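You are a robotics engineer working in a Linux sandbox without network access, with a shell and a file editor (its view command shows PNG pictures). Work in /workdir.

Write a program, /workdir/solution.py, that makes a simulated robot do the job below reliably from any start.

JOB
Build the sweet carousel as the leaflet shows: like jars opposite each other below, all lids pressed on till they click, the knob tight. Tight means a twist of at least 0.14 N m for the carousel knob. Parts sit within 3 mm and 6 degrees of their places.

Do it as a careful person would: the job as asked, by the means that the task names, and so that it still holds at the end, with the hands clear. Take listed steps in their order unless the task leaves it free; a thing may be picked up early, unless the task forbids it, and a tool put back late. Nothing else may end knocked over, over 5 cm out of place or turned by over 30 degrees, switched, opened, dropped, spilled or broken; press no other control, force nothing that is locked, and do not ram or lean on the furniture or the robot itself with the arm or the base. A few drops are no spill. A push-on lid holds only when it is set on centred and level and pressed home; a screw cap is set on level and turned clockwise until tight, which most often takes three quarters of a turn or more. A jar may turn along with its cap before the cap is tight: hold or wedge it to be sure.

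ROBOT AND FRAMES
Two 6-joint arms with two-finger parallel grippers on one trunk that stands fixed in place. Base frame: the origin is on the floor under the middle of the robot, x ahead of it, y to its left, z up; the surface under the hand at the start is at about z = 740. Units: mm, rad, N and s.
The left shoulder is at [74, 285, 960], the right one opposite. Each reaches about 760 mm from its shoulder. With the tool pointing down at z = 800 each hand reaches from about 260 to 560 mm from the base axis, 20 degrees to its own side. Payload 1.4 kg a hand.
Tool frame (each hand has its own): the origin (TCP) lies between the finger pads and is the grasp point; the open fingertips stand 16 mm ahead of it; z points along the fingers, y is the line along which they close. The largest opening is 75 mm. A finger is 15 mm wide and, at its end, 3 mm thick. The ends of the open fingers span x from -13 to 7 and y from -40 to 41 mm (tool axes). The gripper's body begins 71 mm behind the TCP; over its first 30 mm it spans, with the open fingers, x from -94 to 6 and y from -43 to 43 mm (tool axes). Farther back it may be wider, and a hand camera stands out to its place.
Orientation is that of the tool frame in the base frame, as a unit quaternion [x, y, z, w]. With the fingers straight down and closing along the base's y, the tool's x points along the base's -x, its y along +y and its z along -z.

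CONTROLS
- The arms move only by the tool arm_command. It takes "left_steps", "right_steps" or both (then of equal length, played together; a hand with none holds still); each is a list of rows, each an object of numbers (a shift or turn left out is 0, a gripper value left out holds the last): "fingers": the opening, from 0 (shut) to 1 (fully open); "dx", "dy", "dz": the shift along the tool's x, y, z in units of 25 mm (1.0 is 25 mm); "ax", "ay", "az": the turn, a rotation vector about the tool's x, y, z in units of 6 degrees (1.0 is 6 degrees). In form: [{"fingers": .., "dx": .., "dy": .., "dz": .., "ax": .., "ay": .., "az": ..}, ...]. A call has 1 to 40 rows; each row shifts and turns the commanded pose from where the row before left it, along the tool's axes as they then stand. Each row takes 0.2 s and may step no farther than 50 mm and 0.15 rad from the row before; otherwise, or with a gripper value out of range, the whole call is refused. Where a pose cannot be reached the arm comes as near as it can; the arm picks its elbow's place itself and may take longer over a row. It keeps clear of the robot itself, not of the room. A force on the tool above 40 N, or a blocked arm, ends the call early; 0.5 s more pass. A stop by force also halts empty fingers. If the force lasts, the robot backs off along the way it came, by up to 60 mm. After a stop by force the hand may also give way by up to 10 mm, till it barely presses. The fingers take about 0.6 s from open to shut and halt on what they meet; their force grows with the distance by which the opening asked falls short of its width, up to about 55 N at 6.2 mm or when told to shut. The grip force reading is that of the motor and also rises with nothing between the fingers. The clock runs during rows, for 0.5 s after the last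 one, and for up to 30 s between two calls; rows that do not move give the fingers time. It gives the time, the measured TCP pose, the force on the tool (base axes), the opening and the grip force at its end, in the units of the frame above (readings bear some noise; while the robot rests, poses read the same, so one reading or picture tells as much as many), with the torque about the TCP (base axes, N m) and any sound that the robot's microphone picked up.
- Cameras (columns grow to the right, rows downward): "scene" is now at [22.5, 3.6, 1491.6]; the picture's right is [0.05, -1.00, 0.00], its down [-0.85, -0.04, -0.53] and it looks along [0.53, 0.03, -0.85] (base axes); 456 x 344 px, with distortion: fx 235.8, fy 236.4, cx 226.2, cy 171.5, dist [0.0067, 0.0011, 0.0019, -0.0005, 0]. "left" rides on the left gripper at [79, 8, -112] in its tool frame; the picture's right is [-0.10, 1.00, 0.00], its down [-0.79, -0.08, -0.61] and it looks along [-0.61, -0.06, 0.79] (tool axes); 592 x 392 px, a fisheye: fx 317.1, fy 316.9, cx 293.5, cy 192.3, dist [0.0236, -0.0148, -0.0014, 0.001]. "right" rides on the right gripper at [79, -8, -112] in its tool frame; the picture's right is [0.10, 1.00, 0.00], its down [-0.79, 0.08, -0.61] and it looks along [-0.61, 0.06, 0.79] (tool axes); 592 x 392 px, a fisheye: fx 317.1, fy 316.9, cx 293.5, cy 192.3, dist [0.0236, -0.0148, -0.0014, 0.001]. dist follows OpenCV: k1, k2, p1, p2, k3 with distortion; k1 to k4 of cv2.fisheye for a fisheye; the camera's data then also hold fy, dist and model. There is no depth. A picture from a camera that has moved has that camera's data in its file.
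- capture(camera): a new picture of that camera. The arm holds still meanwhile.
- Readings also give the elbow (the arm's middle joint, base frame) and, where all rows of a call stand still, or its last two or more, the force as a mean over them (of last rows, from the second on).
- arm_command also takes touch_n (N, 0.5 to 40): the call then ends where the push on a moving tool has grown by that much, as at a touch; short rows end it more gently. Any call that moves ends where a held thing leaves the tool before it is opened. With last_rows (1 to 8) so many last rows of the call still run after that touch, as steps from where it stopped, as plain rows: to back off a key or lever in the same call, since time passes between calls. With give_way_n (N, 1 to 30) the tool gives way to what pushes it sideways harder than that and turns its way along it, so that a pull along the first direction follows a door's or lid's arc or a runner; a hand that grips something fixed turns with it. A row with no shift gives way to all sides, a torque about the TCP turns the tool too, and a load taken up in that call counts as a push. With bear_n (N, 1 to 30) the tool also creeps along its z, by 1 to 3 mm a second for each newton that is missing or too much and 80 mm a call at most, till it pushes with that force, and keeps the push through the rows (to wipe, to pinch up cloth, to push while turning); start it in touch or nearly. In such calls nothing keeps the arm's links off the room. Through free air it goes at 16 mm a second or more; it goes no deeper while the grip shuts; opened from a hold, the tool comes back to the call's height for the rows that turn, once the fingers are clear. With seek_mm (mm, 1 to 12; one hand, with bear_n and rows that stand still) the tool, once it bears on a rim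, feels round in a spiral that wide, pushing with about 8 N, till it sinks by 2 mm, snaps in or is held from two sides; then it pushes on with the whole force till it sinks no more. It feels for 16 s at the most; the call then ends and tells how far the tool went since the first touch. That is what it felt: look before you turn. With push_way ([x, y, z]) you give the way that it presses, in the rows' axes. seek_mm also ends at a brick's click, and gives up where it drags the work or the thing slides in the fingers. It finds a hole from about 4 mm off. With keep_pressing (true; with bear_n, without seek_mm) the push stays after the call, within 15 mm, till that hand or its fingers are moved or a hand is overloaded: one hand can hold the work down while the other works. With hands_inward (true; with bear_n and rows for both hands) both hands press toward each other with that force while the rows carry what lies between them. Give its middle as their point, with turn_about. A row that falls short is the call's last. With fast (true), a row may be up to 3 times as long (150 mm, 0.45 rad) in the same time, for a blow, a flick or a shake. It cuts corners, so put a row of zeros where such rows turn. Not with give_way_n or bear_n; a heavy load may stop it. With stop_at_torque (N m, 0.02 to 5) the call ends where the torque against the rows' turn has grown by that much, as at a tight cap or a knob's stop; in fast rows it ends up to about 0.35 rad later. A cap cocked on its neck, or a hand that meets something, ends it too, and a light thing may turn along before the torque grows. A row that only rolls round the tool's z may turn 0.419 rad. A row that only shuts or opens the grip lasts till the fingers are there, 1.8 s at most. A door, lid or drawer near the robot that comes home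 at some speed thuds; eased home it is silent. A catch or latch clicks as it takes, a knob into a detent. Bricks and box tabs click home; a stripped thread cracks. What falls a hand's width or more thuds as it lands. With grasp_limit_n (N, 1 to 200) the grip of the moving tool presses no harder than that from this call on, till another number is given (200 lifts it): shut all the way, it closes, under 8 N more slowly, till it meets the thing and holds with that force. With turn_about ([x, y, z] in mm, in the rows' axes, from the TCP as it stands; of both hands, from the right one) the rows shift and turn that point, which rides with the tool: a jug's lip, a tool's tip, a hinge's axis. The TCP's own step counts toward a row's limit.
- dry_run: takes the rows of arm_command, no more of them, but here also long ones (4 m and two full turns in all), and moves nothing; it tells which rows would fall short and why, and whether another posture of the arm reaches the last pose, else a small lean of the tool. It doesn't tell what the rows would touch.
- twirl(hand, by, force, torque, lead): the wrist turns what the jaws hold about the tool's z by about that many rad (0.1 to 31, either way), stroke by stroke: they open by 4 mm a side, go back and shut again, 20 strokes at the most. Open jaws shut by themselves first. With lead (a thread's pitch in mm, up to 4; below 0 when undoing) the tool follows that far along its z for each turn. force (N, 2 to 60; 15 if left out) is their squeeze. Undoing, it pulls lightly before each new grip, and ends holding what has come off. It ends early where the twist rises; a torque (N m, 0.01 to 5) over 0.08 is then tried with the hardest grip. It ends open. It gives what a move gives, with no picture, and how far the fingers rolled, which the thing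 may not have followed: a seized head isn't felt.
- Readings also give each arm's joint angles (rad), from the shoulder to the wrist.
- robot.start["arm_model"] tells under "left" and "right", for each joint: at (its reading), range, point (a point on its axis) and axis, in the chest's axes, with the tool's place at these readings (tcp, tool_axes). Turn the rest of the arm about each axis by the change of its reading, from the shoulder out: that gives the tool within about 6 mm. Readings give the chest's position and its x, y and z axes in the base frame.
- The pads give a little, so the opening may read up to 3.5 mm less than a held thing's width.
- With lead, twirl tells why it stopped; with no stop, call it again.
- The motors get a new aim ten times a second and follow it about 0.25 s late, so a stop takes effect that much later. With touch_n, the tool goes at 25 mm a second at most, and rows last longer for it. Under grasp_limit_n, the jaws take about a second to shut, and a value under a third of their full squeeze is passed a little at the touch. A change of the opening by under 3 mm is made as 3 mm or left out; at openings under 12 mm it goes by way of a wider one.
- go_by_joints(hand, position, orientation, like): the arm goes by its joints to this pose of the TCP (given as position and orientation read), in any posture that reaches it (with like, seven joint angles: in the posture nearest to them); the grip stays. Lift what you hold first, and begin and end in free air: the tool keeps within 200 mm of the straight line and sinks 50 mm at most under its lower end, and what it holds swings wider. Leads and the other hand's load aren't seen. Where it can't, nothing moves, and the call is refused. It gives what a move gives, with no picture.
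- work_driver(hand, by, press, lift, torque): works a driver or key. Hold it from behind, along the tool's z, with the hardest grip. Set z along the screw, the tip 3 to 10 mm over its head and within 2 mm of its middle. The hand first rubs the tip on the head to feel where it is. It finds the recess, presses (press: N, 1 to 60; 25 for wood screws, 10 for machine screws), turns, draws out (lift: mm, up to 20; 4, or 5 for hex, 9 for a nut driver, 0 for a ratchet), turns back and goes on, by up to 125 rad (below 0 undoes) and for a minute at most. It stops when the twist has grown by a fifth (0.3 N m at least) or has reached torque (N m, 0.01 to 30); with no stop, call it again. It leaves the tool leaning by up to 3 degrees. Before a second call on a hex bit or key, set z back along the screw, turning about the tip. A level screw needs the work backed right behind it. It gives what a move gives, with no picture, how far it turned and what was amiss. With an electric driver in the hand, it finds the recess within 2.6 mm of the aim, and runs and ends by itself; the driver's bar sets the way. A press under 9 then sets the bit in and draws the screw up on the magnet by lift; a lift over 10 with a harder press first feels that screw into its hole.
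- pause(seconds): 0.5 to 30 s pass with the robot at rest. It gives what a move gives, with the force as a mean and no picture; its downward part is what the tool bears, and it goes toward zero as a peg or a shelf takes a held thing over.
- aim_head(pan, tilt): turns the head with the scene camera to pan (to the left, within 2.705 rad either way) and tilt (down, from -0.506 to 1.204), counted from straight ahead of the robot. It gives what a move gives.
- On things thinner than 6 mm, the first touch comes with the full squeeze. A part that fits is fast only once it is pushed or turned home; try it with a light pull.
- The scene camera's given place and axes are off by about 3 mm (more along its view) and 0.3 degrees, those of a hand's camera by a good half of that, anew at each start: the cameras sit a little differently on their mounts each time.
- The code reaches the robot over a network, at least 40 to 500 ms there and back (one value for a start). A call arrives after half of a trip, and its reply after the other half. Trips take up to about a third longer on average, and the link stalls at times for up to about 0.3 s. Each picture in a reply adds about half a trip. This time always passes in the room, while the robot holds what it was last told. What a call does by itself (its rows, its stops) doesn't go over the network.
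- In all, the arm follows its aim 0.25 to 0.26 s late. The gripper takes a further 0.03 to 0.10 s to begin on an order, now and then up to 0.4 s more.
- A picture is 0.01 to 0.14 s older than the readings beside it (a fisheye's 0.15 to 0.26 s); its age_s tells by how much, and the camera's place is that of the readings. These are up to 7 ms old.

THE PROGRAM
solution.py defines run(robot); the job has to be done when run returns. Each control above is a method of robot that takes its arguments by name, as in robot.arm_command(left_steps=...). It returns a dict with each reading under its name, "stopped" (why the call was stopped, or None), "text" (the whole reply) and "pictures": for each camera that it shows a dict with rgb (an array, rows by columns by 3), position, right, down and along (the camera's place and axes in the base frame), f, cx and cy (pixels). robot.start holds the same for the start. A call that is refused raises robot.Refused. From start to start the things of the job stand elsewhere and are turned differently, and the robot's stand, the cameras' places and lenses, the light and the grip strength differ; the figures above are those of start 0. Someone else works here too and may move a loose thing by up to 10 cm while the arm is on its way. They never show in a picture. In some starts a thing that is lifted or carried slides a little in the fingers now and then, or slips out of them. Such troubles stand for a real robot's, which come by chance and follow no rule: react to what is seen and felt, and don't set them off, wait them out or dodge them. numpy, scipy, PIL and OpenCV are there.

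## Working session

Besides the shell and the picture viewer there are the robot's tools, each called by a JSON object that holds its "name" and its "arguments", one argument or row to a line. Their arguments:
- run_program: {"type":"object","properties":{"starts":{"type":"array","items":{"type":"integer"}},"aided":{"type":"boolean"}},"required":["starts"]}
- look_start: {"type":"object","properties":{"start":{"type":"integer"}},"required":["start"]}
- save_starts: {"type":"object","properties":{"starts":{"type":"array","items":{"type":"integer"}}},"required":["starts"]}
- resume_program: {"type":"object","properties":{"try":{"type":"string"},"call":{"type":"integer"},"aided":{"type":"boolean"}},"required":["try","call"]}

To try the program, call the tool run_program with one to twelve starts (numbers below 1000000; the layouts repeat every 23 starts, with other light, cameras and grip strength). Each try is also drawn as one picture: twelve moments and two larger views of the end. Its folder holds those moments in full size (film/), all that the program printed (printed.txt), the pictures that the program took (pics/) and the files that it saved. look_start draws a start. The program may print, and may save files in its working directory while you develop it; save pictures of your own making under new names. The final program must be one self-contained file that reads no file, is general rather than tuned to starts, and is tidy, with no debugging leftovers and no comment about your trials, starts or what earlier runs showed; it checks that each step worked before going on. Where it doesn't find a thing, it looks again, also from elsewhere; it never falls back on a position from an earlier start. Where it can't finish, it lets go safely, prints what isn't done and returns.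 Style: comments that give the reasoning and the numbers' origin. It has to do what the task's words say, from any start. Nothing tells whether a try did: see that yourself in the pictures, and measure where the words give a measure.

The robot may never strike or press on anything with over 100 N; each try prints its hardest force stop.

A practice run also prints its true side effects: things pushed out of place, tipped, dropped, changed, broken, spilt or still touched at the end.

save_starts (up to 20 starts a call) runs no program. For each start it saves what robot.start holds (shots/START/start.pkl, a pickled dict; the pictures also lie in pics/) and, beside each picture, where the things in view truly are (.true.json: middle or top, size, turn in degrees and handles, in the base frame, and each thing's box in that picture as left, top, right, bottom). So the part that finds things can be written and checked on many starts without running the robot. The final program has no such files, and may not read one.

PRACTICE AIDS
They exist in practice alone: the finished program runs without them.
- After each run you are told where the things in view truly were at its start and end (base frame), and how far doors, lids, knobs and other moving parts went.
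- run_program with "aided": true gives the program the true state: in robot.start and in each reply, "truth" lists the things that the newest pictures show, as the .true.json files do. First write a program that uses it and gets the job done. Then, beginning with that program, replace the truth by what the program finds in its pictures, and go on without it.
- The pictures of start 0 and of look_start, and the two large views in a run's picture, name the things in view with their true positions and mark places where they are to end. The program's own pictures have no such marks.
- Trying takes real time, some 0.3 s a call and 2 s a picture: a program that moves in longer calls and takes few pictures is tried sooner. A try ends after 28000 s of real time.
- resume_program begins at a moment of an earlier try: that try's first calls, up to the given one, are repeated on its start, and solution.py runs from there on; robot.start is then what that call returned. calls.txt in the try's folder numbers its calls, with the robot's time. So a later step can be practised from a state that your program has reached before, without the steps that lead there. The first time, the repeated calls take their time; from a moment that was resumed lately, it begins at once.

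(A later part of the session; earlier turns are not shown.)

```bash
cd /workdir && cat build.sh && wc -l src/*.py && diff -r dev/src_052 src | head -300
```

```text
#!/bin/bash
# build.sh [tail]: joins the modules; with a tail, the development harness is added
cd /workdir; cat src/*.py > solution.py
if [ -n "$1" ]; then cat dev/tap.py dev/xp.py dev/$1.py >> solution.py; fi
python -m py_compile solution.py && wc -l solution.py
   170 src/a_base.py
   303 src/b_parts.py
   300 src/c_vision.py
   298 src/d_arm.py
   357 src/e_world.py
   243 src/f_plan.py
   404 src/g_hands.py
   508 src/h_job.py
  2583 total
diff -r dev/src_052/b_parts.py src/b_parts.py
48c48
<                 (radius, .45 * height, height - 22), (radius, np.mean(label)), (*hues, .2, .5, 3.5), weight,
---
>                 (radius, .45 * height, height - 22), (radius, np.mean(label)), (*hues, .2, .3, 3.5), weight,
64c64
<                    (16, 1.5, 3), (11, 8), (0, 360, 0, 1.5, 9), 0.1),
---
>                    (16, 1.5, 3), (11, 8), (0, 360, 0, 1.3, 9), 0.1),
71c71
<                       (22, 3, 10), (0, 15), (0, 360, 0, 1.5, 9), 0.1),
---
>                       (22, 3, 10), (0, 15), (0, 360, 0, 1.3, 9), 0.1),
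75c75
<                    (11, 45, 60), (8, 75), (0, 360, 0, .9, 9), 0.5, toppled=(90, 1)),
---
>                    (11, 45, 60), (8, 75), (0, 360, 0, .8, 9), 0.5, toppled=(90, 1)),
80c80
<                  (13.5, 15, 24), (5, 28), (25, 60, .4, .4, 4), 0.5, toppled=(80, 7)),
---
>                  (13.5, 15, 24), (5, 28), (25, 60, .4, .3, 4), 0.5, toppled=(80, 7)),
82c82
<     "blue lid": Kind(3, [(19, 0, 14.5)], disc("blue", 18.6, 14.4), (19, 3, 10), (0, 14.4), (205, 238, .35, .8, 5), 0.1),
---
>     "blue lid": Kind(3, [(19, 0, 14.5)], disc("blue", 18.6, 14.4), (19, 3, 10), (0, 14.4), (205, 238, .35, .6, 5), 0.1),
diff -r dev/src_052/c_vision.py src/c_vision.py
28a29,30
>         # A median over about three times a jar's width takes the small parts out of the picture.
>         self.backdrop = np.float32(cv2.medianBlur(np.uint8(self.image), 121 if self.fisheye else 41))
76a79,82
>     def light(self, places):
>         """How much of the usual light is on the table at these places: its grey is about 100, or 45 in deep shadow."""
>         return np.clip(self.sample(self.backdrop, self.project(places)).mean(-1) / 100, .45, 1)
> 
175,176c181,182
< def tinted(colours, tint):
<     """Which of these colours (relative to the table top's) suit a kind's tint."""
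---
> def tinted(colours, tint, light=1):
>     """Which of these colours (relative to the table top's) suit a kind's tint, in this much of the usual light."""
181c187
<     return right & (value > darkest) & (value < brightest)
---
>     return right & (value > darkest * light) & (value < brightest)
189c195,196
<     places = places[shot.shows(uv) & tinted(shot.sample(shot.image, uv) / table_colour, kind.tint)]
---
>     suits = tinted(shot.sample(shot.image, uv) / table_colour, kind.tint, shot.light(places))
>     places = places[shot.shows(uv) & suits]
197c204
<     scores = np.zeros((len(places), len(stances)))
---
>     scores, light = np.zeros((len(places), len(stances))), shot.light(places)[:, None, None]
208c215
<             scores[:, i] = (shot.edge_strength(uv, normal, line.mix[some]) * shot.shows(uv)).mean(1)
---
>             scores[:, i] = (shot.edge_strength(uv, normal, line.mix[some] / light) * shot.shows(uv)).mean(1)
210c217
<     while len(best) < kind.count + 6 and scores.max() > .3:
---
>     while len(best) < kind.count + 6 and scores.max() > (.3 if toppled else .22):
diff -r dev/src_052/e_world.py src/e_world.py
120a121,123
>             elif self.loose(part):
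>                 # In a shadow, fainter edges have to do.
>                 line.mix[:] /= shot.light(T[:3, 3])
198c201,203
<         return [np.diag(part.table_play(across) ** 2) for across in ((0, 7) if self.loose(part) else (0,))]
---
>         # A tier's broad rim also tells whether the whole carousel has shifted.
>         movable = self.loose(part) or part.kind.pockets
>         return [np.diag(part.table_play(across) ** 2) for across in ((0, 7) if movable else (0,))]
217,218c222,223
<             part.sighting = best[0]
<             self.belief.cov[part.states, part.states] += best[1]
---
>             part.sighting, base = best[0], part.chain()[-1]
>             self.belief.cov[base.states, base.states] += best[1]
334c339,340
<             around, plain = (tinted(ring, (0, 360, 0, .5, most)).mean() for most in (2.6, 1.6))
---
>             around = tinted(ring, (0, 360, 0, .5, 2.6), shot.light(place)).mean()
>             plain = tinted(ring, (0, 360, 0, .5, 1.6)).mean()
335a342
>             line.mix[:] /= shot.light(place)
```

```bash
cd /workdir && cat src/e_world.py
```

```text
# ---------------------------------------------------------------- the table, its parts and the cameras

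# Parts that can't be mistaken come first, so that they rule out look-alikes: a lid for a washer, a label for the knob.
SEARCH_ORDER = ("large tier", "small tier", "foot", "blue lid", "grape jar", "lemon jar", "mint jar", "white lid",
                "washer", "knob", "sleeve")


class World:
    def __init__(self, robot):
        self.robot, self.belief = robot, Belief()
        self.arms = {hand: Arm(robot, self.belief, hand) for hand in SIDE}
        self.head = Node(self.belief, None, camera_frame(robot.start["pictures"]["scene"]), np.zeros(6))
        self.scene = Node(self.belief, self.head, np.eye(4), play(3, 5, .3, .3))
        self.parts = []
        self.area = np.zeros((1, 3))        # the sides of the parts' first hull, under which there surely is table
        self.ghosts = []                    # finds (kind, camera, pose) that another view did not bear out
        self.upset = False                  # whether anything has happened that may have toppled a part
        self.easels = []                    # their poses
        self.easel_planes = []              # for each of their bodies, the planes that bound it
        eye = self.head.pose()
        # The head starts out turned to the work.
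        self.middle = eye[:3, 3] + eye[:3, 2] * (TABLE - eye[2, 3]) / eye[2, 2]

    def named(self, name):
        return [part for part in self.parts if part.name == name]

    def add(self, name):
        self.parts.append(Part(self.belief, name))
        return self.parts[-1]

    def shoot(self, camera):
        picture = self.robot.capture(camera=camera)["pictures"][camera]
        if camera == "scene":
            self.head.local = camera_frame(picture)
            return Shot(picture, self.scene)
        arm = self.arms[camera]
        # A picture is older than the place that comes with it, so it is of use only if the arm has stopped rocking.
        for _ in range(3):
            if np.linalg.norm(rotvec((invert(arm.read_pose @ arm.mount) @ camera_frame(picture))[:3, :3])) > .3 * DEG:
                arm.read(self.robot.pause(seconds=.5))
                picture = self.robot.capture(camera=camera)["pictures"][camera]
        # The picture's data give the tool's axes to more digits than the readings do.
        tool_axes = (camera_frame(picture) @ invert(arm.mount))[:3, :3]
        arm.set_joints(inverse(camera, frame(arm.read_pose[:3, 3], tool_axes)))
        shot = Shot(picture, arm.camera)
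        finger = np.array([(7, 0, 16), (7, 3, 16), (-9, 0, 16), (7, 23, -55), (7, 23, -70), (7, 0, -70), (-68, 0, -62)])
        shapes = [(1, (finger + [0, arm.opening / 2, 0]) * [1, side, 1]) for side in (1, -1)]
        shapes += [(2, [(7, y, z) for y in (-55, 0, 55) for z in (-60, -130)] + [(-68, y, -60) for y in (-40, 40)])]
        for mark, corners in shapes:
            hull = cv2.convexHull(shot.pixels(apply(invert(arm.camera.local), corners)).astype(np.int32))
            cv2.fillConvexPoly(shot.blocked, hull, mark)
        shot.blocked = cv2.dilate(shot.blocked, np.ones((11, 11), np.uint8))
        return shot

    def loose(self, part):
        """Whether it stands on the table with nothing on it, or only a lid that has clicked."""
        return part.parent is None and not any(other.parent is part and not other.clicked for other in self.parts)

    def on_table(self):
        return [part for part in self.parts if self.loose(part) and not part.lost]

    def seen(self, part):
        return part.sighting is not None and part.sighting.share > 0

    def missed(self, part):
        """Whether the newest picture should have shown the part, but did not."""
        return part.sighting is not None and part.sighting.share == 0

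    def lose(self, part):
        """The part isn't where it was believed to be; it will be looked for on the table."""
        for other in self.parts:
            if other.parent is part and not other.clicked:
                self.lose(other)
        part.reset(None, frame([*part.place()[:2], TABLE]), play(10))
        self.ghosts += [part.origin] if part.origin else []
        part.lost, part.fitted, part.seat, part.origin = True, False, None, None

    def outside(self, places):
        """About how far these places lie outside the area in which the parts were first found."""
        return (places[:, :2] @ self.area[:, :2].T + self.area[:, 2]).max(1)

    def note_easels(self, shots):
        self.easels = find_easels(shots, self.middle)
        self.easel_planes = [ConvexHull(apply(T, body)).equations for T in self.easels for body in EASEL_BODIES]

    def easel_room(self, blobs):
        """How far each blob is from the easels. Their place is known only to 6 mm, so an overlap of up to that much
        counts as a tight squeeze, and does not bar a narrow gap."""
        room = np.full(len(blobs), 1e3)
        for planes in self.easel_planes:
            extent = blobs[:, 3:] @ [np.hypot(planes[:, 0], planes[:, 1]), abs(planes[:, 2]), np.ones(len(planes))]
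            room = np.minimum(room, (blobs[:, :3] @ planes[:, :3].T + planes[:, 3] - extent).max(1))
        return room + np.interp(room, (-6, 5), (8, 0))

    def behind_easels(self, eye, places):
        """Which of these places are hidden by an easel, so that all that shows there is a drawing on the leaflet."""
        behind = np.zeros(len(places), bool)
        for corners in (apply(T, EASEL) for T in self.easels):
            planes = ConvexHull(np.vstack([corners, eye + 9 * (corners - eye)])).equations
            behind |= ((places + 10 * UP) @ planes[:, :3].T + planes[:, 3]).max(1) < -4
        return behind

    def arms_in(self, shot):
        """Balls for the arms that may hide things in this picture."""
        return np.vstack([np.vstack(arm.balls(arm.pose(), arm.opening)) + [0, 0, 0, 4]
                          for arm in self.arms.values() if arm.camera is not shot.camera])

    def outlines(self, shot, parts, edges=None):
        """The unhidden outline of each of these parts, or of other edges of theirs."""
        eye = shot.camera.pose()[:3, 3]
        poses = {part: part.pose() for part in self.parts if not part.lost}
        balls, lines = self.arms_in(shot), {}
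        for part in parts:
            T = poses[part]
            line = outline(edges or part.kind.edges, apply(invert(T), eye))
            if part.parent:
                # Off the table, a white part may show against the still whiter leaflet.
                line.mix[(line.mix > 0).all(1)] = 0
            elif self.loose(part):
                # In a shadow, fainter edges have to do.
                line.mix[:] /= shot.light(T[:3, 3])
            # Others are grown by a millimetre, as an edge right beside theirs is spoilt; the part itself is shrunk.
            near = [(other, pose, -1.5 if other is part else 1) for other, pose in poses.items()
                    if np.linalg.norm(np.cross(pose[:3, 3] - eye, unit(T[:3, 3] - eye))) < 330]
            clear = ~hidden(eye, apply(T, line.points), near, balls)
            lines[part] = Outline(*(column[clear] for column in line))
        return lines

    def look(self, camera):
        """Takes a picture and lets every part that shows in it correct the belief."""
        shot = self.shoot(camera)
        tipping = shot.camera.motion()[3:5]
        if np.trace(tipping @ self.belief.cov @ tipping.T) > DEG ** 2:
            # While the camera's own pose is vague, one wrong edge would mislead. A first pass trusts each part little.
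            shot.accuracy = 12 * MODEL_ACCURACY
            self.match_all(shot)
            shot.accuracy = MODEL_ACCURACY
        self.match_all(shot)
        for part in self.on_table():
            # A miss counts where at least 30 px of outline should have shown.
            doubted = self.missed(part) and part.sighting.length > 30 and shot.overlooks(part.place())
            part.credit = min(3, part.credit + self.seen(part) - doubted)
            part.origin = part.origin if part.credit < 2 else None
            if doubted and part.credit <= 0:
                self.lose(part)
        for a, b in itertools.combinations(self.on_table(), 2):
            # Two parts can't be in one spot, so one of them has been matched to the other's edges.
            if not a.lost and not b.lost and apart(a.middle(), b.middle()) < max(a.kind.radius, b.kind.radius):
                self.lose(min(a, b, key=lambda part: (part.credit, self.seen(part) and part.sighting.share)))
        self.search(shot)
        for part in self.parts:
            if part.lies() and len(part.kind.solids) > 1 and self.seen(part) and camera != "scene":
                self.tell_ends(shot, part)
        return shot

    def tell_ends(self, shot, part):
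        """A lying part fits nearly as well end for end: of a jar, only the faint glass tells where the neck is."""
        ways = [part.local, end_for_end(part.kind, part.local)]
        for i, sign in enumerate((1, -1)):
            part.local = ways[i]
            doubt = np.diag(first_doubt(part.kind, ways[i]) ** 2)
            seen = fit_outline(shot, ways[i], self.outlines(shot, [part])[part], doubt)
            ways[i] = part.local = ways[i] @ nudge(seen.step) if seen and i else ways[i]
            line = self.outlines(shot, [part], part.kind.glass)[part]
            uv, normal, length, _ = shot.trace(ways[i], line)
            shows = shot.shows(uv)
            if shows.any():
                part.way_round += sign * length[shows] @ shot.edge_strength(uv[shows], normal[shows], line.mix[shows])
        part.local = ways[0]
        if part.way_round < 0:
            part.reset(None, ways[1], first_doubt(part.kind, ways[1]) / 2)
            part.way_round *= -1

    def match_all(self, shot):
        for part in self.parts:
            part.sighting = None
        to_camera = invert(shot.camera.pose())
        ahead = [part for part in self.parts if not part.lost and apply(to_camera, part.place())[2] > -60]
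        # What a tier carries can't be looked for till it is known how the tier is turned.
        for tier in [part for part in ahead if part.spin_unknown()]:
            self.match_anew(shot, tier)
        lines = self.outlines(shot, [part for part in ahead if part.sighting is None
                                     and not any(host.spin_unknown() for host in part.chain())])

        def clearness(part):
            uv, _, length, _ = shot.trace(part.pose(), lines[part])
            return (length * shot.shows(uv) * lines[part].mix.any(1)).sum() / (1 + len(part.kind.pockets))

        # The clearest go first: each match narrows the search for the next.
        for part in sorted((part for part in lines if len(lines[part].points) >= 10), key=clearness, reverse=True):
            self.match(shot, part, lines[part])

    def doubts(self, part):
        """Ever wider covariances for how a part may have moved unnoticed."""
        if isinstance(part.parent, Arm):
            # A held part can shift and swivel between the pads, but only within their plane.
            modes = adjoint(invert(part.local) @ frame([0, 0, 8]))[:, [0, 2, 4]] * [2.5, 2.5, 4 * DEG]
            return [size * modes @ modes.T for size in (0, 1, 9)]
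        # A tier's broad rim also tells whether the whole carousel has shifted.
        movable = self.loose(part) or part.kind.pockets
        return [np.diag(part.table_play(across) ** 2) for across in ((0, 7) if movable else (0,))]

    def match(self, shot, part, line):
        """Fits a part's outline where it is believed to be, and if that suits badly, as if it had been moved."""
        mapping, doubts, best = part.motion_against(shot.camera), self.doubts(part), None
        for i, doubt in enumerate(doubts):
            seen = fit_outline(shot, part.pose(), line, mapping @ self.belief.cov @ mapping.T + doubt,
                               held=part.parent is shot.camera.parent)
            if seen is None:
                break
            part.sighting = seen._replace(share=0)
            # A part that has moved must match better to be believed. The surprise is a chi-square of few degrees.
            least = max(.8, best[0].share + .25) if best else .62 if i or part.lies() else .45
            if seen.share > least and seen.surprise < (25 if i + 1 == len(doubts) else 14):
                best = seen, doubt
            # On the table, under 50 px of outline would soon find some other edge to match.
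            if best and best[0].share > .75 or part.parent is None and seen.length < 50:
                break
        if best:
            part.sighting, base = best[0], part.chain()[-1]
            self.belief.cov[base.states, base.states] += best[1]
            self.belief.learn(mapping, part.sighting.information, part.sighting.pull)

    def match_anew(self, shot, part):
        """Matches a part of which it isn't known how it is turned: a tier first by its rim alone."""
        line = self.outlines(shot, [part])[part]
        if part.kind.pockets:
            self.match(shot, part, Outline(*(column[line.edge < 3] for column in line)))
            if self.missed(part) or not self.find_spin(shot, part):
                return
            line = self.outlines(shot, [part])[part]
        self.match(shot, part, line)

    def find_spin(self, shot, tier):
        """Fits a tier's pockets and what stands in them at turns 12 degrees apart, to half a pocket's spacing either
        way. True if one turn suits clearly better than the others."""
        mapping = tier.motion_against(shot.camera)
        family = [part for part in self.parts if tier in part.chain()]
        half, tries = np.pi / len(tier.kind.pockets), []
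        for angle in np.linspace(-half, half, int(half / (6 * DEG)) + 1):
            cov = mapping @ self.belief.cov @ mapping.T
            cov[5], cov[:, 5] = 0, 0
            cov[5, 5] = (2.5 * DEG) ** 2
            with tier.turned(angle):
                pieces = []
                for part, line in self.outlines(shot, family).items():
                    line = moved(line, invert(tier.pose()) @ part.pose())
                    pieces.append([column[(line.edge > 2) | (part is not tier)] for column in line])
                seen = fit_outline(shot, tier.pose(), Outline(*map(np.concatenate, zip(*pieces))), cov)
            # Short outlines match by chance, so 30 px are counted against each.
            tries.append((seen.share * seen.length / (seen.length + 30), angle + seen.step[5]) if seen else (0, angle))
        share, angle = max(tries)
        clear = share > np.median([share for share, _ in tries]) + .15
        if clear:
            tier.spin_by(angle, 2)
        return clear

    def jostle(self, part, spun=4):
        """After a touch, this part and those that bear it may sit anywhere within their play."""
        *seated, base = part.chain()
        for part in seated:
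            part.settle(play(0, spun=spun * bool(part.kind.pockets)))
        self.belief.loosen(base, play(.5))

    def centred(self, part, seat):
        """A held part has gone into its seat, so it stands within a millimetre of the seat's middle."""
        self.belief.loosen(part, play(2))
        self.belief.learn(part.motion_against(seat.host)[:2], np.eye(2), apply(invert(part.pose()), seat.place())[:2])

    def table_colour(self, shot, middle):
        """The median colour of the table top around a place; the parts cover too little of it to matter."""
        uv = shot.project(grid(middle, 180, 12))
        uv = uv[shot.shows(uv)]
        if len(uv) > 30:
            colour = np.median(shot.sample(shot.image, uv), 0)
            # White can be no brighter than 255, and must still stand out from a table in glare.
            return colour * min(1, 140 / colour.max())

    def search(self, shot):
        """Looks in this picture for parts that were never found, or that are not where they were."""
        for name in SEARCH_ORDER:
            strays = [part for part in self.named(name) if self.loose(part) and (part.lost or self.missed(part))]
            unknown = KINDS[name].count - len(self.named(name))
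            if not strays and not unknown:
                continue
            # Someone else moves a thing by 100 mm at the most; a lost one may be anywhere among the others.
            anywhere = unknown or any(part.lost for part in strays)
            middle = self.middle if anywhere else np.r_[np.mean([part.place()[:2] for part in strays], 0), TABLE]
            places = grid(middle, 750 if anywhere else 125 + max(apart(part.place(), middle) for part in strays), 3)
            reach = np.min([apart(places, shoulder(hand)) for hand in SIDE], 0)
            likely = (reach < 800) & (reach > 120) & (self.outside(places) < (999 if unknown else 130))
            likely &= shot.overlooks(places) & ~self.behind_easels(shot.camera.place(), places)
            colour = self.table_colour(shot, middle)
            if colour is None or not likely.any():
                continue
            found = self.discover(shot, KINDS[name], places[likely], colour, strays)
            # What falls over comes to rest within a few hands' widths.
            likely &= np.any([apart(places, part.place()) < 280 for part in strays], 0)
            if self.upset and KINDS[name].toppled and likely.any():
                found += self.discover(shot, KINDS[name], places[likely], colour, strays, toppled=True)
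            if self.upset and name in UPTURNED and likely.any():
                found += self.discover(shot, UPTURNED[name], places[likely], colour, strays)
            taken = []
            for _, kind, T in sorted(found, key=lambda entry: -entry[0]):
                place = T[:3, 3]
                if any(apart(place, at) < 45 and abs(T[2, 2] - up) > .5 for at, up in taken) or any(
                        kind is other and camera is shot.camera and abs(T - pose)[:3, 2:].dot([20, 1]).max() < 15
                        for other, camera, pose in self.ghosts):
                    continue
                nearest = min(strays, key=lambda part: apart(part.place(), place), default=None)
                if nearest and (apart(nearest.place(), place) < 125 or not unknown and nearest.lost):
                    strays.remove(nearest)
                elif unknown:
                    nearest, unknown = self.add(name), unknown - 1
                else:
                    continue
                taken.append((place, T[2, 2]))
                nearest.reset(None, T, 2 * first_doubt(kind, T))
                nearest.kind, nearest.origin = kind, (kind, shot.camera, T)
                nearest.lost, nearest.credit, nearest.way_round = False, 1, 0.0
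                self.match_anew(shot, nearest)

    def discover(self, shot, kind, places, colour, strays, toppled=False):
        """Poses in which the picture shows a part of this kind that no known part accounts for: (score, kind, pose)."""
        eye, balls = shot.camera.place(), self.arms_in(shot)
        known = [(part, part.pose(), 1) for part in self.parts if not part.lost and part not in strays]
        found = []
        for score, place, T in candidates(shot, kind, places, colour, toppled):
            patch = apply(T, [kind.patch[0] * (not toppled), 0, kind.patch[1]])
            if hidden(eye, eye + (1 if toppled else 2) * (patch - eye)[None], known, balls)[0] or any(
                    pose[2, 3] < TABLE + 20 and apart(pose[:3, 3], place) < part.kind.radius + kind.radius - 6
                    for part, pose, _ in known):
                continue
            # A thing on the table has table around it, which a lamp's glare makes up to 2.6 times as bright.
            uv = shot.project(place + (kind.radius + 16 + 20 * toppled) * ray(np.arange(24) * 15 * DEG))
            ring = shot.sample(shot.image, uv) / colour
            around = tinted(ring, (0, 360, 0, .5, 2.6), shot.light(place)).mean()
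            plain = tinted(ring, (0, 360, 0, .5, 1.6)).mean()
            line = outline(kind.edges, apply(invert(T), eye))
            line.mix[:] /= shot.light(place)
            used = (toppled | (line.edge < 3)) & ~hidden(eye, apply(T, line.points), known, balls)
            doubt = first_doubt(kind, T) * [1, 1, 1, 1, 1, 0] + (not toppled) * play(0, .5)
            seen = fit_outline(shot, T, Outline(*(column[used] for column in line)), np.diag(doubt ** 2))
            if seen and seen.share > .6 and around > .4:
                # A lying part has more ways to fit by chance, which is counted against it.
                found.append((score + seen.share + (around + plain) / 4 - .1 * toppled, kind,
                              T @ nudge(seen.step * (toppled | (np.arange(6) < 2)))))
        return found


def first_doubt(kind, T):
    """How far off a part may be from the pose in which the search has come upon it."""
    if tilt(T) > 45 * DEG:
        return np.array([kind.toppled[1] / 10, 3, 3, 6 * DEG, kind.toppled[1] / 2 * DEG, 0])
    return play(3, spun=20 * bool(kind.pockets))
```

```bash
cd /workdir && cat src/g_hands.py
```

```text
# ---------------------------------------------------------------- looking about, taking and setting down

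class Hands:
    """The basic skills. One arm works at a time while the other waits at its own side."""

    def __init__(self, robot):
        self.robot, self.world = robot, World(robot)
        self.arms = list(self.world.arms.values())

    def planner(self, arm, *until):
        return Planner(self.world, arm, *until)

    # -- moving about

    def rest_pose(self, arm):
        """Folded and swung outward, where the arm hides nothing from the head."""
        side, ahead = -SIDE[arm.hand], bearing(self.world.middle)
        angle = side * (1.15 + max(side * ahead, 0))
        return frame(shoulder(arm.hand) + 240 * ray(angle) + 45 * UP, attitude(angle, 0))

    def park(self, arm):
        if arm.short_of(self.rest_pose(arm)) > 40:
            arm.follow(self.planner(arm).route(self.rest_pose(arm), arm.opening))

    def travel(self, arm, goal, opening=None):
        for other in self.arms:
            if other is not arm:
                self.park(other)
        for tolerance in (8, 8, 12):
            arm.follow(self.planner(arm).route(goal, max(arm.opening, opening or 0)), opening)
            if arm.short_of(goal) < tolerance:
                return
        raise Trouble(f"the {arm.hand} arm doesn't get where it is sent")

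    def unfold(self):
        """Before anything is known, each hand draws back above the spindle's height, and only then swings aside."""
        for arm in self.arms:
            start, rest = arm.pose(), self.rest_pose(arm)
            angle = bearing(start[:3, 3] - shoulder(arm.hand))
            back = frame(shoulder(arm.hand) + 240 * ray(angle) + 45 * UP, start[:3, :3])
            arm.follow(arm.swing([start, back, rest], 35))

    def withdraw(self, arm, *touched):
        """Draws the open fingers back and up, clear of what they were at."""
        start, planner = arm.pose(), self.planner(arm)
        ways = [up * UP - back * ray(heading_of(start))
                for back, up in ((45, 45), (20, 50), (60, 20), (0, 50), (50, 0))]
        strains = [planner.strain([shifted(start, u * way) for u in (.5, 1)], arm.opening, touched=touched)
                   for way in ways]
        arm.move(shifted(start, ways[np.argmin(strains + .3 * np.arange(len(ways)))]), step=20)

    # -- finding

    def peek(self, arm, place, distance=300, slope=45 * DEG, aside=0.0):
        """Looks at a place with a hand's camera, from about this far and this steeply, if the arm can."""
        planner, own = self.planner(arm), bearing(place - shoulder(arm.hand))
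        options, offs, mores = [], np.arange(-60, 61, 20) * DEG, np.array([0, -12, 12, -24]) * DEG
        for off, more, further in itertools.product(offs, mores, (0, 50, 100)):
            # The middle of the free view lies 22 degrees ahead of the tool's z.
            R = attitude(own + aside + off, max(68 * DEG - slope - more, 0))
            sight = np.cos(slope + more) * ray(own + aside + off) - np.sin(slope + more) * UP
            eye = place - (distance + further) * sight
            options.append((abs(off) + 2 * abs(more) + further / 150, frame(eye - R @ arm.mount[:3, 3], R)))
        poses = (T for _, T in sorted(options, key=lambda option: option[0])
                 if T[2, 3] > CLUTTER_TOP + 40 and arm.room_in_joints(T) > .1 and planner.room(T, FULL_OPENING) > 35)
        for T in itertools.islice(poses, 3):
            with suppress(Trouble):
                self.travel(arm, T, FULL_OPENING)
                return self.world.look(arm.hand)

    def nearest_arms(self, place):
        return sorted(self.arms, key=lambda arm: apart(place, shoulder(arm.hand)))

    def peek_at(self, part, aside):
        return self.peek(self.nearest_arms(part.place())[0], part.place(), 260, 55 * DEG, aside)

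    def views(self):
        """Looks at the table from one side after another, pausing after each."""
        world = self.world
        yield world.look("scene")
        for aside, part in itertools.product((0, .7), world.parts):
            if part.lost:
                yield self.peek_at(part, aside)
        for arm in self.arms:
            self.park(arm)
        yield world.look("scene")
        for arm in self.arms:
            own = bearing(world.middle - shoulder(arm.hand))
            for off, radius in ((0, 600), (.6, 550), (1.2, 400), (0, 330), (-.6, 500)):
                place = shoulder(arm.hand) + radius * ray(own - SIDE[arm.hand] * off)
                yield self.peek(arm, np.r_[place[:2], TABLE], 330, 55 * DEG)
            self.park(arm)
        pan, down = self.robot.start["head pan, tilt"]
        for aside in (.6, -.6):
            self.robot.aim_head(pan=pan + aside, tilt=down)
            world.look("scene")
            yield self.robot.aim_head(pan=pan, tilt=down)

    def absent(self, names):
        """Those of these kinds of which a part is missing, or has shown in just one picture."""
        return [name for name in names if KINDS[name].count > sum(
            not part.lost and not part.origin for part in self.world.named(name))]

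    def find(self, names):
        """Looks about till all parts of these kinds are known."""
        world, views = self.world, self.views()
        while self.absent(names):
            if next(views, self) is self:
                world.ghosts.clear()
                world.upset = True
                raise Trouble("can't find the " + ", ".join(self.absent(names)))
            # A find that no closer look bears out would keep the real part from being looked for.
            for part in [part for part in world.parts if part.name in names]:
                for aside in (0, .7):
                    if part.origin:
                        self.peek_at(part, aside)
                if part.origin:
                    world.lose(part)

    def survey(self):
        """Finds the parts. Seeing them through its own camera from two sides also calibrates each arm."""
        world = self.world
        self.unfold()
        shots = [world.shoot("scene")]
        world.note_easels(shots)
        world.look("scene")
        for arm in self.arms:
            places = sorted((part.place() for part in world.parts), key=lambda place: apart(place, shoulder(arm.hand)))
            nearest = np.mean(places[:8] or [world.middle], 0)
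            for place, slope, aside in ((nearest, 60 * DEG, .3), (world.middle + 40 * UP, 38 * DEG, 0)):
                shot = self.peek(arm, place, 330, slope, aside)
                if shot:
                    # The picture is kept, so its camera must not move on with the arm.
                    shot.camera = Node(Belief(), None, shot.camera.pose(), np.zeros(6))
                    shots.append(shot)
        world.note_easels(shots)
        try:
            self.find(KINDS)
        except Trouble as trouble:
            print(f"Starting although it {trouble}.")
        places = np.vstack([grid(world.middle, 60, 30), *(part.place() for part in world.on_table())])
        world.area = ConvexHull(places[:, :2]).equations

    def look_afresh(self):
        """Finds the loose parts anew, in case one is mistaken for another. The arms still avoid where they were."""
        for arm in self.arms:
            self.park(arm)
        self.world.upset = True
        for part in self.world.on_table():
            self.world.lose(part)
        self.find(KINDS)

    # -- taking

    def reach(self, arm, part, grasp):
        """Brings the open fingers round a part; grasp() gives the tool's pose for where the part is believed to be.
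        False if it turns out to stand elsewhere, so that a new plan is needed."""
        world, kind, planner, planned = self.world, part.kind, self.planner(arm), part.place()
        T = grasp()
        # In a narrow place the fingers open less, sharing the room between their inner and outer sides.
        opening = open_width(kind, max((11, 9, 7, 5), key=lambda spare: min(
            spare, planner.room(T, open_width(kind, spare), touched=(part, "table")) + 2)))
        # The first look is from above all the clutter, since things may have been moved meanwhile.
        rise = max(CLUTTER_TOP + 15 - TABLE - kind.grip[1] * (not part.lies()), hover_height(kind) + 20)
        back = rise * T[:3, 2] * [1, 1, 0] / T[2, 2] - 15 * ray(heading_of(T))
        views = [shifted(T, rise * UP + share * back) for share in (1, .6, .3, 0)]
        views = [T for T in views if not part.seat and arm.room_in_joints(T) > .05 and planner.room(T, opening) > 15]
        for view in views[:1] + [None]:
            self.travel(arm, hovering(kind, grasp()) if view is None else view, opening)
            world.look(arm.hand)
            if not world.seen(part) and part.seat:
                self.confirm(arm, part)
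                self.travel(arm, hovering(kind, grasp()), opening)
            elif world.missed(part) or view is None and self.spread(part, arm) > 2:
                world.lose(part)
            world.upset |= part.lost
            if (part.lost or part.kind is not kind or apart(part.place(), planned) > 12
                    or self.planner(arm).room(grasp(), opening, touched=(part, "table")) < 1):
                return False
        allowance = np.zeros(3)
        for _ in range(5):
            arm.move(shifted(grasp(), allowance), free=False)
            miss = (grasp() - arm.pose())[:3, 3]
            if np.linalg.norm(miss) < 4.5 and arm.lowest(arm.pose(), opening) < part.place()[2] + kind.height - 3:
                return True
            # Far out, the joints' friction alone makes the hand miss by some millimetres, partly alike each time.
            # A hand that is too high goes on down, which leaves the friction on the side where it was.
            high = miss[2] < -np.hypot(*miss[:2])
            allowance += (.9 if high else .6) * miss
            if np.linalg.norm(allowance) > 20 or np.hypot(*miss[:2]) > 12:
                break
            if not high:
                arm.move(hovering(kind, grasp()))
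        self.back_off(arm, part, f"the hand stopped short of the {part.name}")

    def back_off(self, arm, part, why):
        arm.grip(open_width(part.kind, 7))
        self.withdraw(arm, part)
        self.world.belief.loosen(part, play(2, 2, 2) if part.seat else part.table_play(8))
        raise Trouble(why)

    def pinch(self, arm, part, force):
        arm.grip(0, grasp_limit_n=force)
        # The pads give by up to 3.5 mm.
        if not -5 < arm.opening - 2 * part.kind.grip[0] < 2.5:
            self.back_off(arm, part, f"the fingers closed to {arm.opening:.0f} mm on the {part.name}")

    def take(self, arm, part, grasp, force=35):
        """Picks a part up, unless it turns out to stand elsewhere. 35 N hold all but a tier with a wide margin."""
        if not self.reach(arm, part, grasp):
            return False
        self.pinch(arm, part, force)
        # The fingers bring the part to their middle and square it to their faces.
        T, tool = part.pose(), arm.pose()
        across = tool[:3, 1] @ T[:3, :3]
        skew = np.cross(across, UP)
        held = T @ nudge(np.r_[0, 0, 0, skew * across[2]])
        held[:3, 3] -= tool[:3, 1] * (tool[:3, 1] @ (apply(held, [0, 0, part.kind.grip[1] + 4]) - tool[:3, 3]))
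        kept = np.eye(6)
        kept[:3, :3] -= np.outer(across, across)
        kept[3:, 3:] -= np.outer(skew, skew)
        part.hang(arm, held, kept, play(.3, .3, .5))
        arm.held = part
        self.lift(arm)
        return True

    def lift(self, arm):
        """From a seat a part must come straight up. From the table it leaves up and back, or, if it lies partly
        under the robot's plate, toward where it gains room."""
        part, start, planner = arm.held, arm.pose(), self.planner(arm)

        def room(way):
            mid, end = (planner.room(shifted(start, u * way), arm.opening, cargo=(part, part.local)) for u in (.5, 1))
            return min(mid + 5, end, 5) if arm.room_in_joints(shifted(start, way)) > 0 else -99

        rise = hover_height(part.kind) * UP
        asides = [-15 * ray(heading_of(start))]
        asides += [far * ray(angle * DEG) for far in (30, 60) for angle in range(0, 360, 45)]
        way = rise if part.seat else max((rise + 15 * UP + aside for aside in asides), key=room)
        arm.move(shifted(start, way), step=15, free=not part.seat)

    def still_holds(self, arm):
        arm.grip(0)
        return arm.opening > 10

    # -- setting down

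    def spread(self, part, host):
        """How well a part's place is known across its host's axis: the standard deviation in the worse direction."""
        mapping = part.motion_against(host)[:2]
        return np.sqrt(np.linalg.eigvalsh(mapping @ self.world.belief.cov @ mapping.T).max())

    def inspect(self, arm, seat, spread):
        """Looks at the held part over its seat. The hand's camera judges distance poorly, so the head helps out."""
        world, part = self.world, arm.held
        hosts = seat.host.chain() if seat.host else []
        stack = [other for other in world.parts if hosts and hosts[-1] in other.chain()]
        part_seen, stack_seen = False, not hosts
        for camera in (arm.hand, "scene"):
            world.look(camera)
            part_seen, stack_seen = part_seen or world.seen(part), stack_seen or any(map(world.seen, stack))
            if seat.tier() and world.missed(seat.host):
                world.jostle(seat.host, spun=15)
            elif part_seen and stack_seen and (not hosts or self.spread(part, seat.host) < spread):
                return
        if not stack_seen:
            world.belief.loosen(hosts[-1], play(35))
            raise Trouble("the carousel isn't where it was")
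        # On the table, a part can also be set down by feel.
        world.upset |= not part_seen
        if hosts and not part_seen:
            raise Trouble(f"the {part.name} doesn't show in the hand")

    def lower(self, arm, seat):
        """Brings the held part over a seat and lowers it in as far as the hand can go."""
        part, top = arm.held, max(seat.catches, default=0)

        def plan():
            strain, heading, slide = self.planner(arm).setting(part, part.local, seat)
            if strain == np.inf:
                raise Trouble(f"the {part.name} can't be set down as it is held")
            return heading, slide

        def at(height, aside=0):
            return tool_for(resting(part.kind, part.local, seat.tip), seat.place() + height * UP + aside, heading)

        heading, slide = plan()
        self.travel(arm, at(top + 30))
        self.inspect(arm, seat, 3)
        heading, slide = plan()
        arm.move(at(top + 7))
        if seat.catches:
            self.inspect(arm, seat, .6)
            # The joints' friction swallows small corrections, so each is made with a fresh run-up.
            for _ in range(3):
                if apart(part.place(), seat.place()) > .8:
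                    arm.move(at(top + 28))
                    arm.move(at(top + 7))
        try:
            for catch in seat.catches:
                # The soft arm presses with about 2 N if the part catches. Circling then lets it find the way in,
                # mostly nearer and farther, which the hand's camera judges worst.
                arm.move(at(catch - 9), free=False)
                for farther in (-2, -5.5, 2, 5.5, None):
                    if (part.place() - seat.place())[2] < catch - min(5, .62 * catch):
                        break
                    if farther is None:
                        raise Trouble(f"the {part.name} catches on its way down")
                    arm.follow([at(catch - 2, farther * ray(heading) + 3 * np.sin(np.pi * u) ** .5 * ray(4 * np.pi * u))
                                for u in np.arange(1, 13) / 12.01], free=False, push=1.5)
                self.world.centred(part, seat)
            if min(seat.catches, default=9) > slide + 8:
                arm.move(at(slide - 3), free=False)
        except Trouble:
            if self.still_holds(arm):
                arm.move(at(top + 30), free=False)
            raise

    def let_go(self, arm, seat):
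        """Opens the fingers and draws them away. Till a picture shows it, the part is only roughly in its seat."""
        part = arm.held
        if seat.host:
            self.world.jostle(seat.host)
        part.seat, arm.held = seat, None
        part.settle(play(1.2, 2.2, 2.5, 10 * bool(part.kind.pockets)) * (seat.play > 0))
        arm.grip(open_width(part.kind, 7))
        self.withdraw(arm, part, seat.host or "table")
        if not seat.host:
            part.seat, part.credit = None, 1
        if abs(seat.tip) > 40 * DEG:
            self.world.upset = True
            self.world.lose(part)

    def confirm(self, arm, part):
        """Looks whether a part on the carousel sits in its seat, from other sides too before it says no."""
        if part.clicked:
            # A lid that has clicked is one piece with its jar, which is what may be out of place.
            part.fitted, part = True, part.parent
        world, seat, ever_seen = self.world, part.seat, False
        middle = seat.place() + part.kind.height / 2 * UP
        for view in ("here", .5, "scene", -.5):
            if view in ("here", "scene"):
                world.look(arm.hand if view == "here" else view)
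            else:
                self.peek(arm, middle, 220, 35 * DEG, view)
            ever_seen |= world.seen(part)
            # The job allows 3 mm and 6 degrees; a loaded tier leans by up to 4 degrees on the spindle.
            off = part.local[:3, 3] - seat.spot
            part.fitted = (world.seen(part) and np.hypot(*off[:2]) < 2.4 and abs(off[2]) < 2.2
                           and tilt(part.local) < (5.5 if part.kind.pockets else 4) * DEG)
            if part.fitted:
                part.settle(play(0, spun=10 if part.spin_unknown() else 2))
                return
            if not world.seen(part):
                world.jostle(part, spun=15)
                world.belief.loosen(part, play(3, 4, 5))
        if not ever_seen:
            self.world.lose(part)
        raise Trouble(f"the {part.name} doesn't sit in its place")

    def free_spot(self, arm, part, hold, tip=0.0, taker=None, lean=None, shunned=()):
        """A seat on the table, clear of the shunned blobs, where the arm can set a part down, and the taker, if any,
        can get it with this lean when its turn comes. None if there is none."""
        arms = [arm, taker or arm]
        now, later = self.planner(arm), self.planner(arms[1], part.name)
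        places = grid(self.world.middle, 700, 25)
        # A part that is laid down may roll, so it keeps away from the table's edge.
        lays = abs(tip) > 40 * DEG
        places = places[self.world.outside(places) <= -40 * lays]
        columns = np.array([blob(place, part.kind.radius + 40 * abs(np.sin(tip)), 100) for place in places])
        room = gaps(columns, np.vstack([now.but((part, "table")), later.but((part, "table")), *shunned])).min(1)
        room = np.minimum(room, self.world.easel_room(columns))
        # An arm is most at ease about 450 mm from its shoulder.
        unease = np.max([abs(apart(places, shoulder(a.hand)) - 450) for a in arms], 0) - 4 * np.minimum(room, 45)
        options = [(np.inf, None)]
        # It is laid across the arm's plane: the wrist then has the range to stand it up from either end.
        for aside in np.array([90, -90] if lays else [0] if taker else [0, 80, -80]) * DEG:
            headings = bearing(places - shoulder(arm.hand)) + aside
            reachable = (i for i in np.argsort(unease) if room[i] > 12 and arm.room_in_joints(
                tool_for(resting(part.kind, hold, tip), places[i] + 30 * UP, headings[i])) > .1)
            for i in itertools.islice(reachable, 0, 60, 2):
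                seat = Seat(None, places[i], (), play(1 + 15 * abs(np.sin(tip)), spun=2), tip, aside)
                strain = now.setting(part, hold, seat)[0] + 10 / room[i] + aside ** 2
                strain += lays * apart(places[i], shoulder(arm.hand)) / 100
                options.append((strain + (later.pick(part, lean, places[i])[0] if taker else 0), seat))
        return cheapest(options)[1]

    def empty_hands(self):
        """After a mishap: puts what is still held on the table, upright if the hold allows, and notes what has
        slipped away."""
        for arm in self.arms:
            part = arm.held
            if part and self.still_holds(arm):
                seats = (self.free_spot(arm, part, part.local, tip * DEG) for tip in (0, 12, -12, 25, -25, 90, -90))
                seat = next(filter(None, seats), None)
                if seat is None:
                    raise Trouble(f"there is no free spot for the {part.name}")
                self.lower(arm, seat)
                self.let_go(arm, seat)
            elif part:
                self.world.lose(part)
                arm.held, self.world.upset = None, True
```

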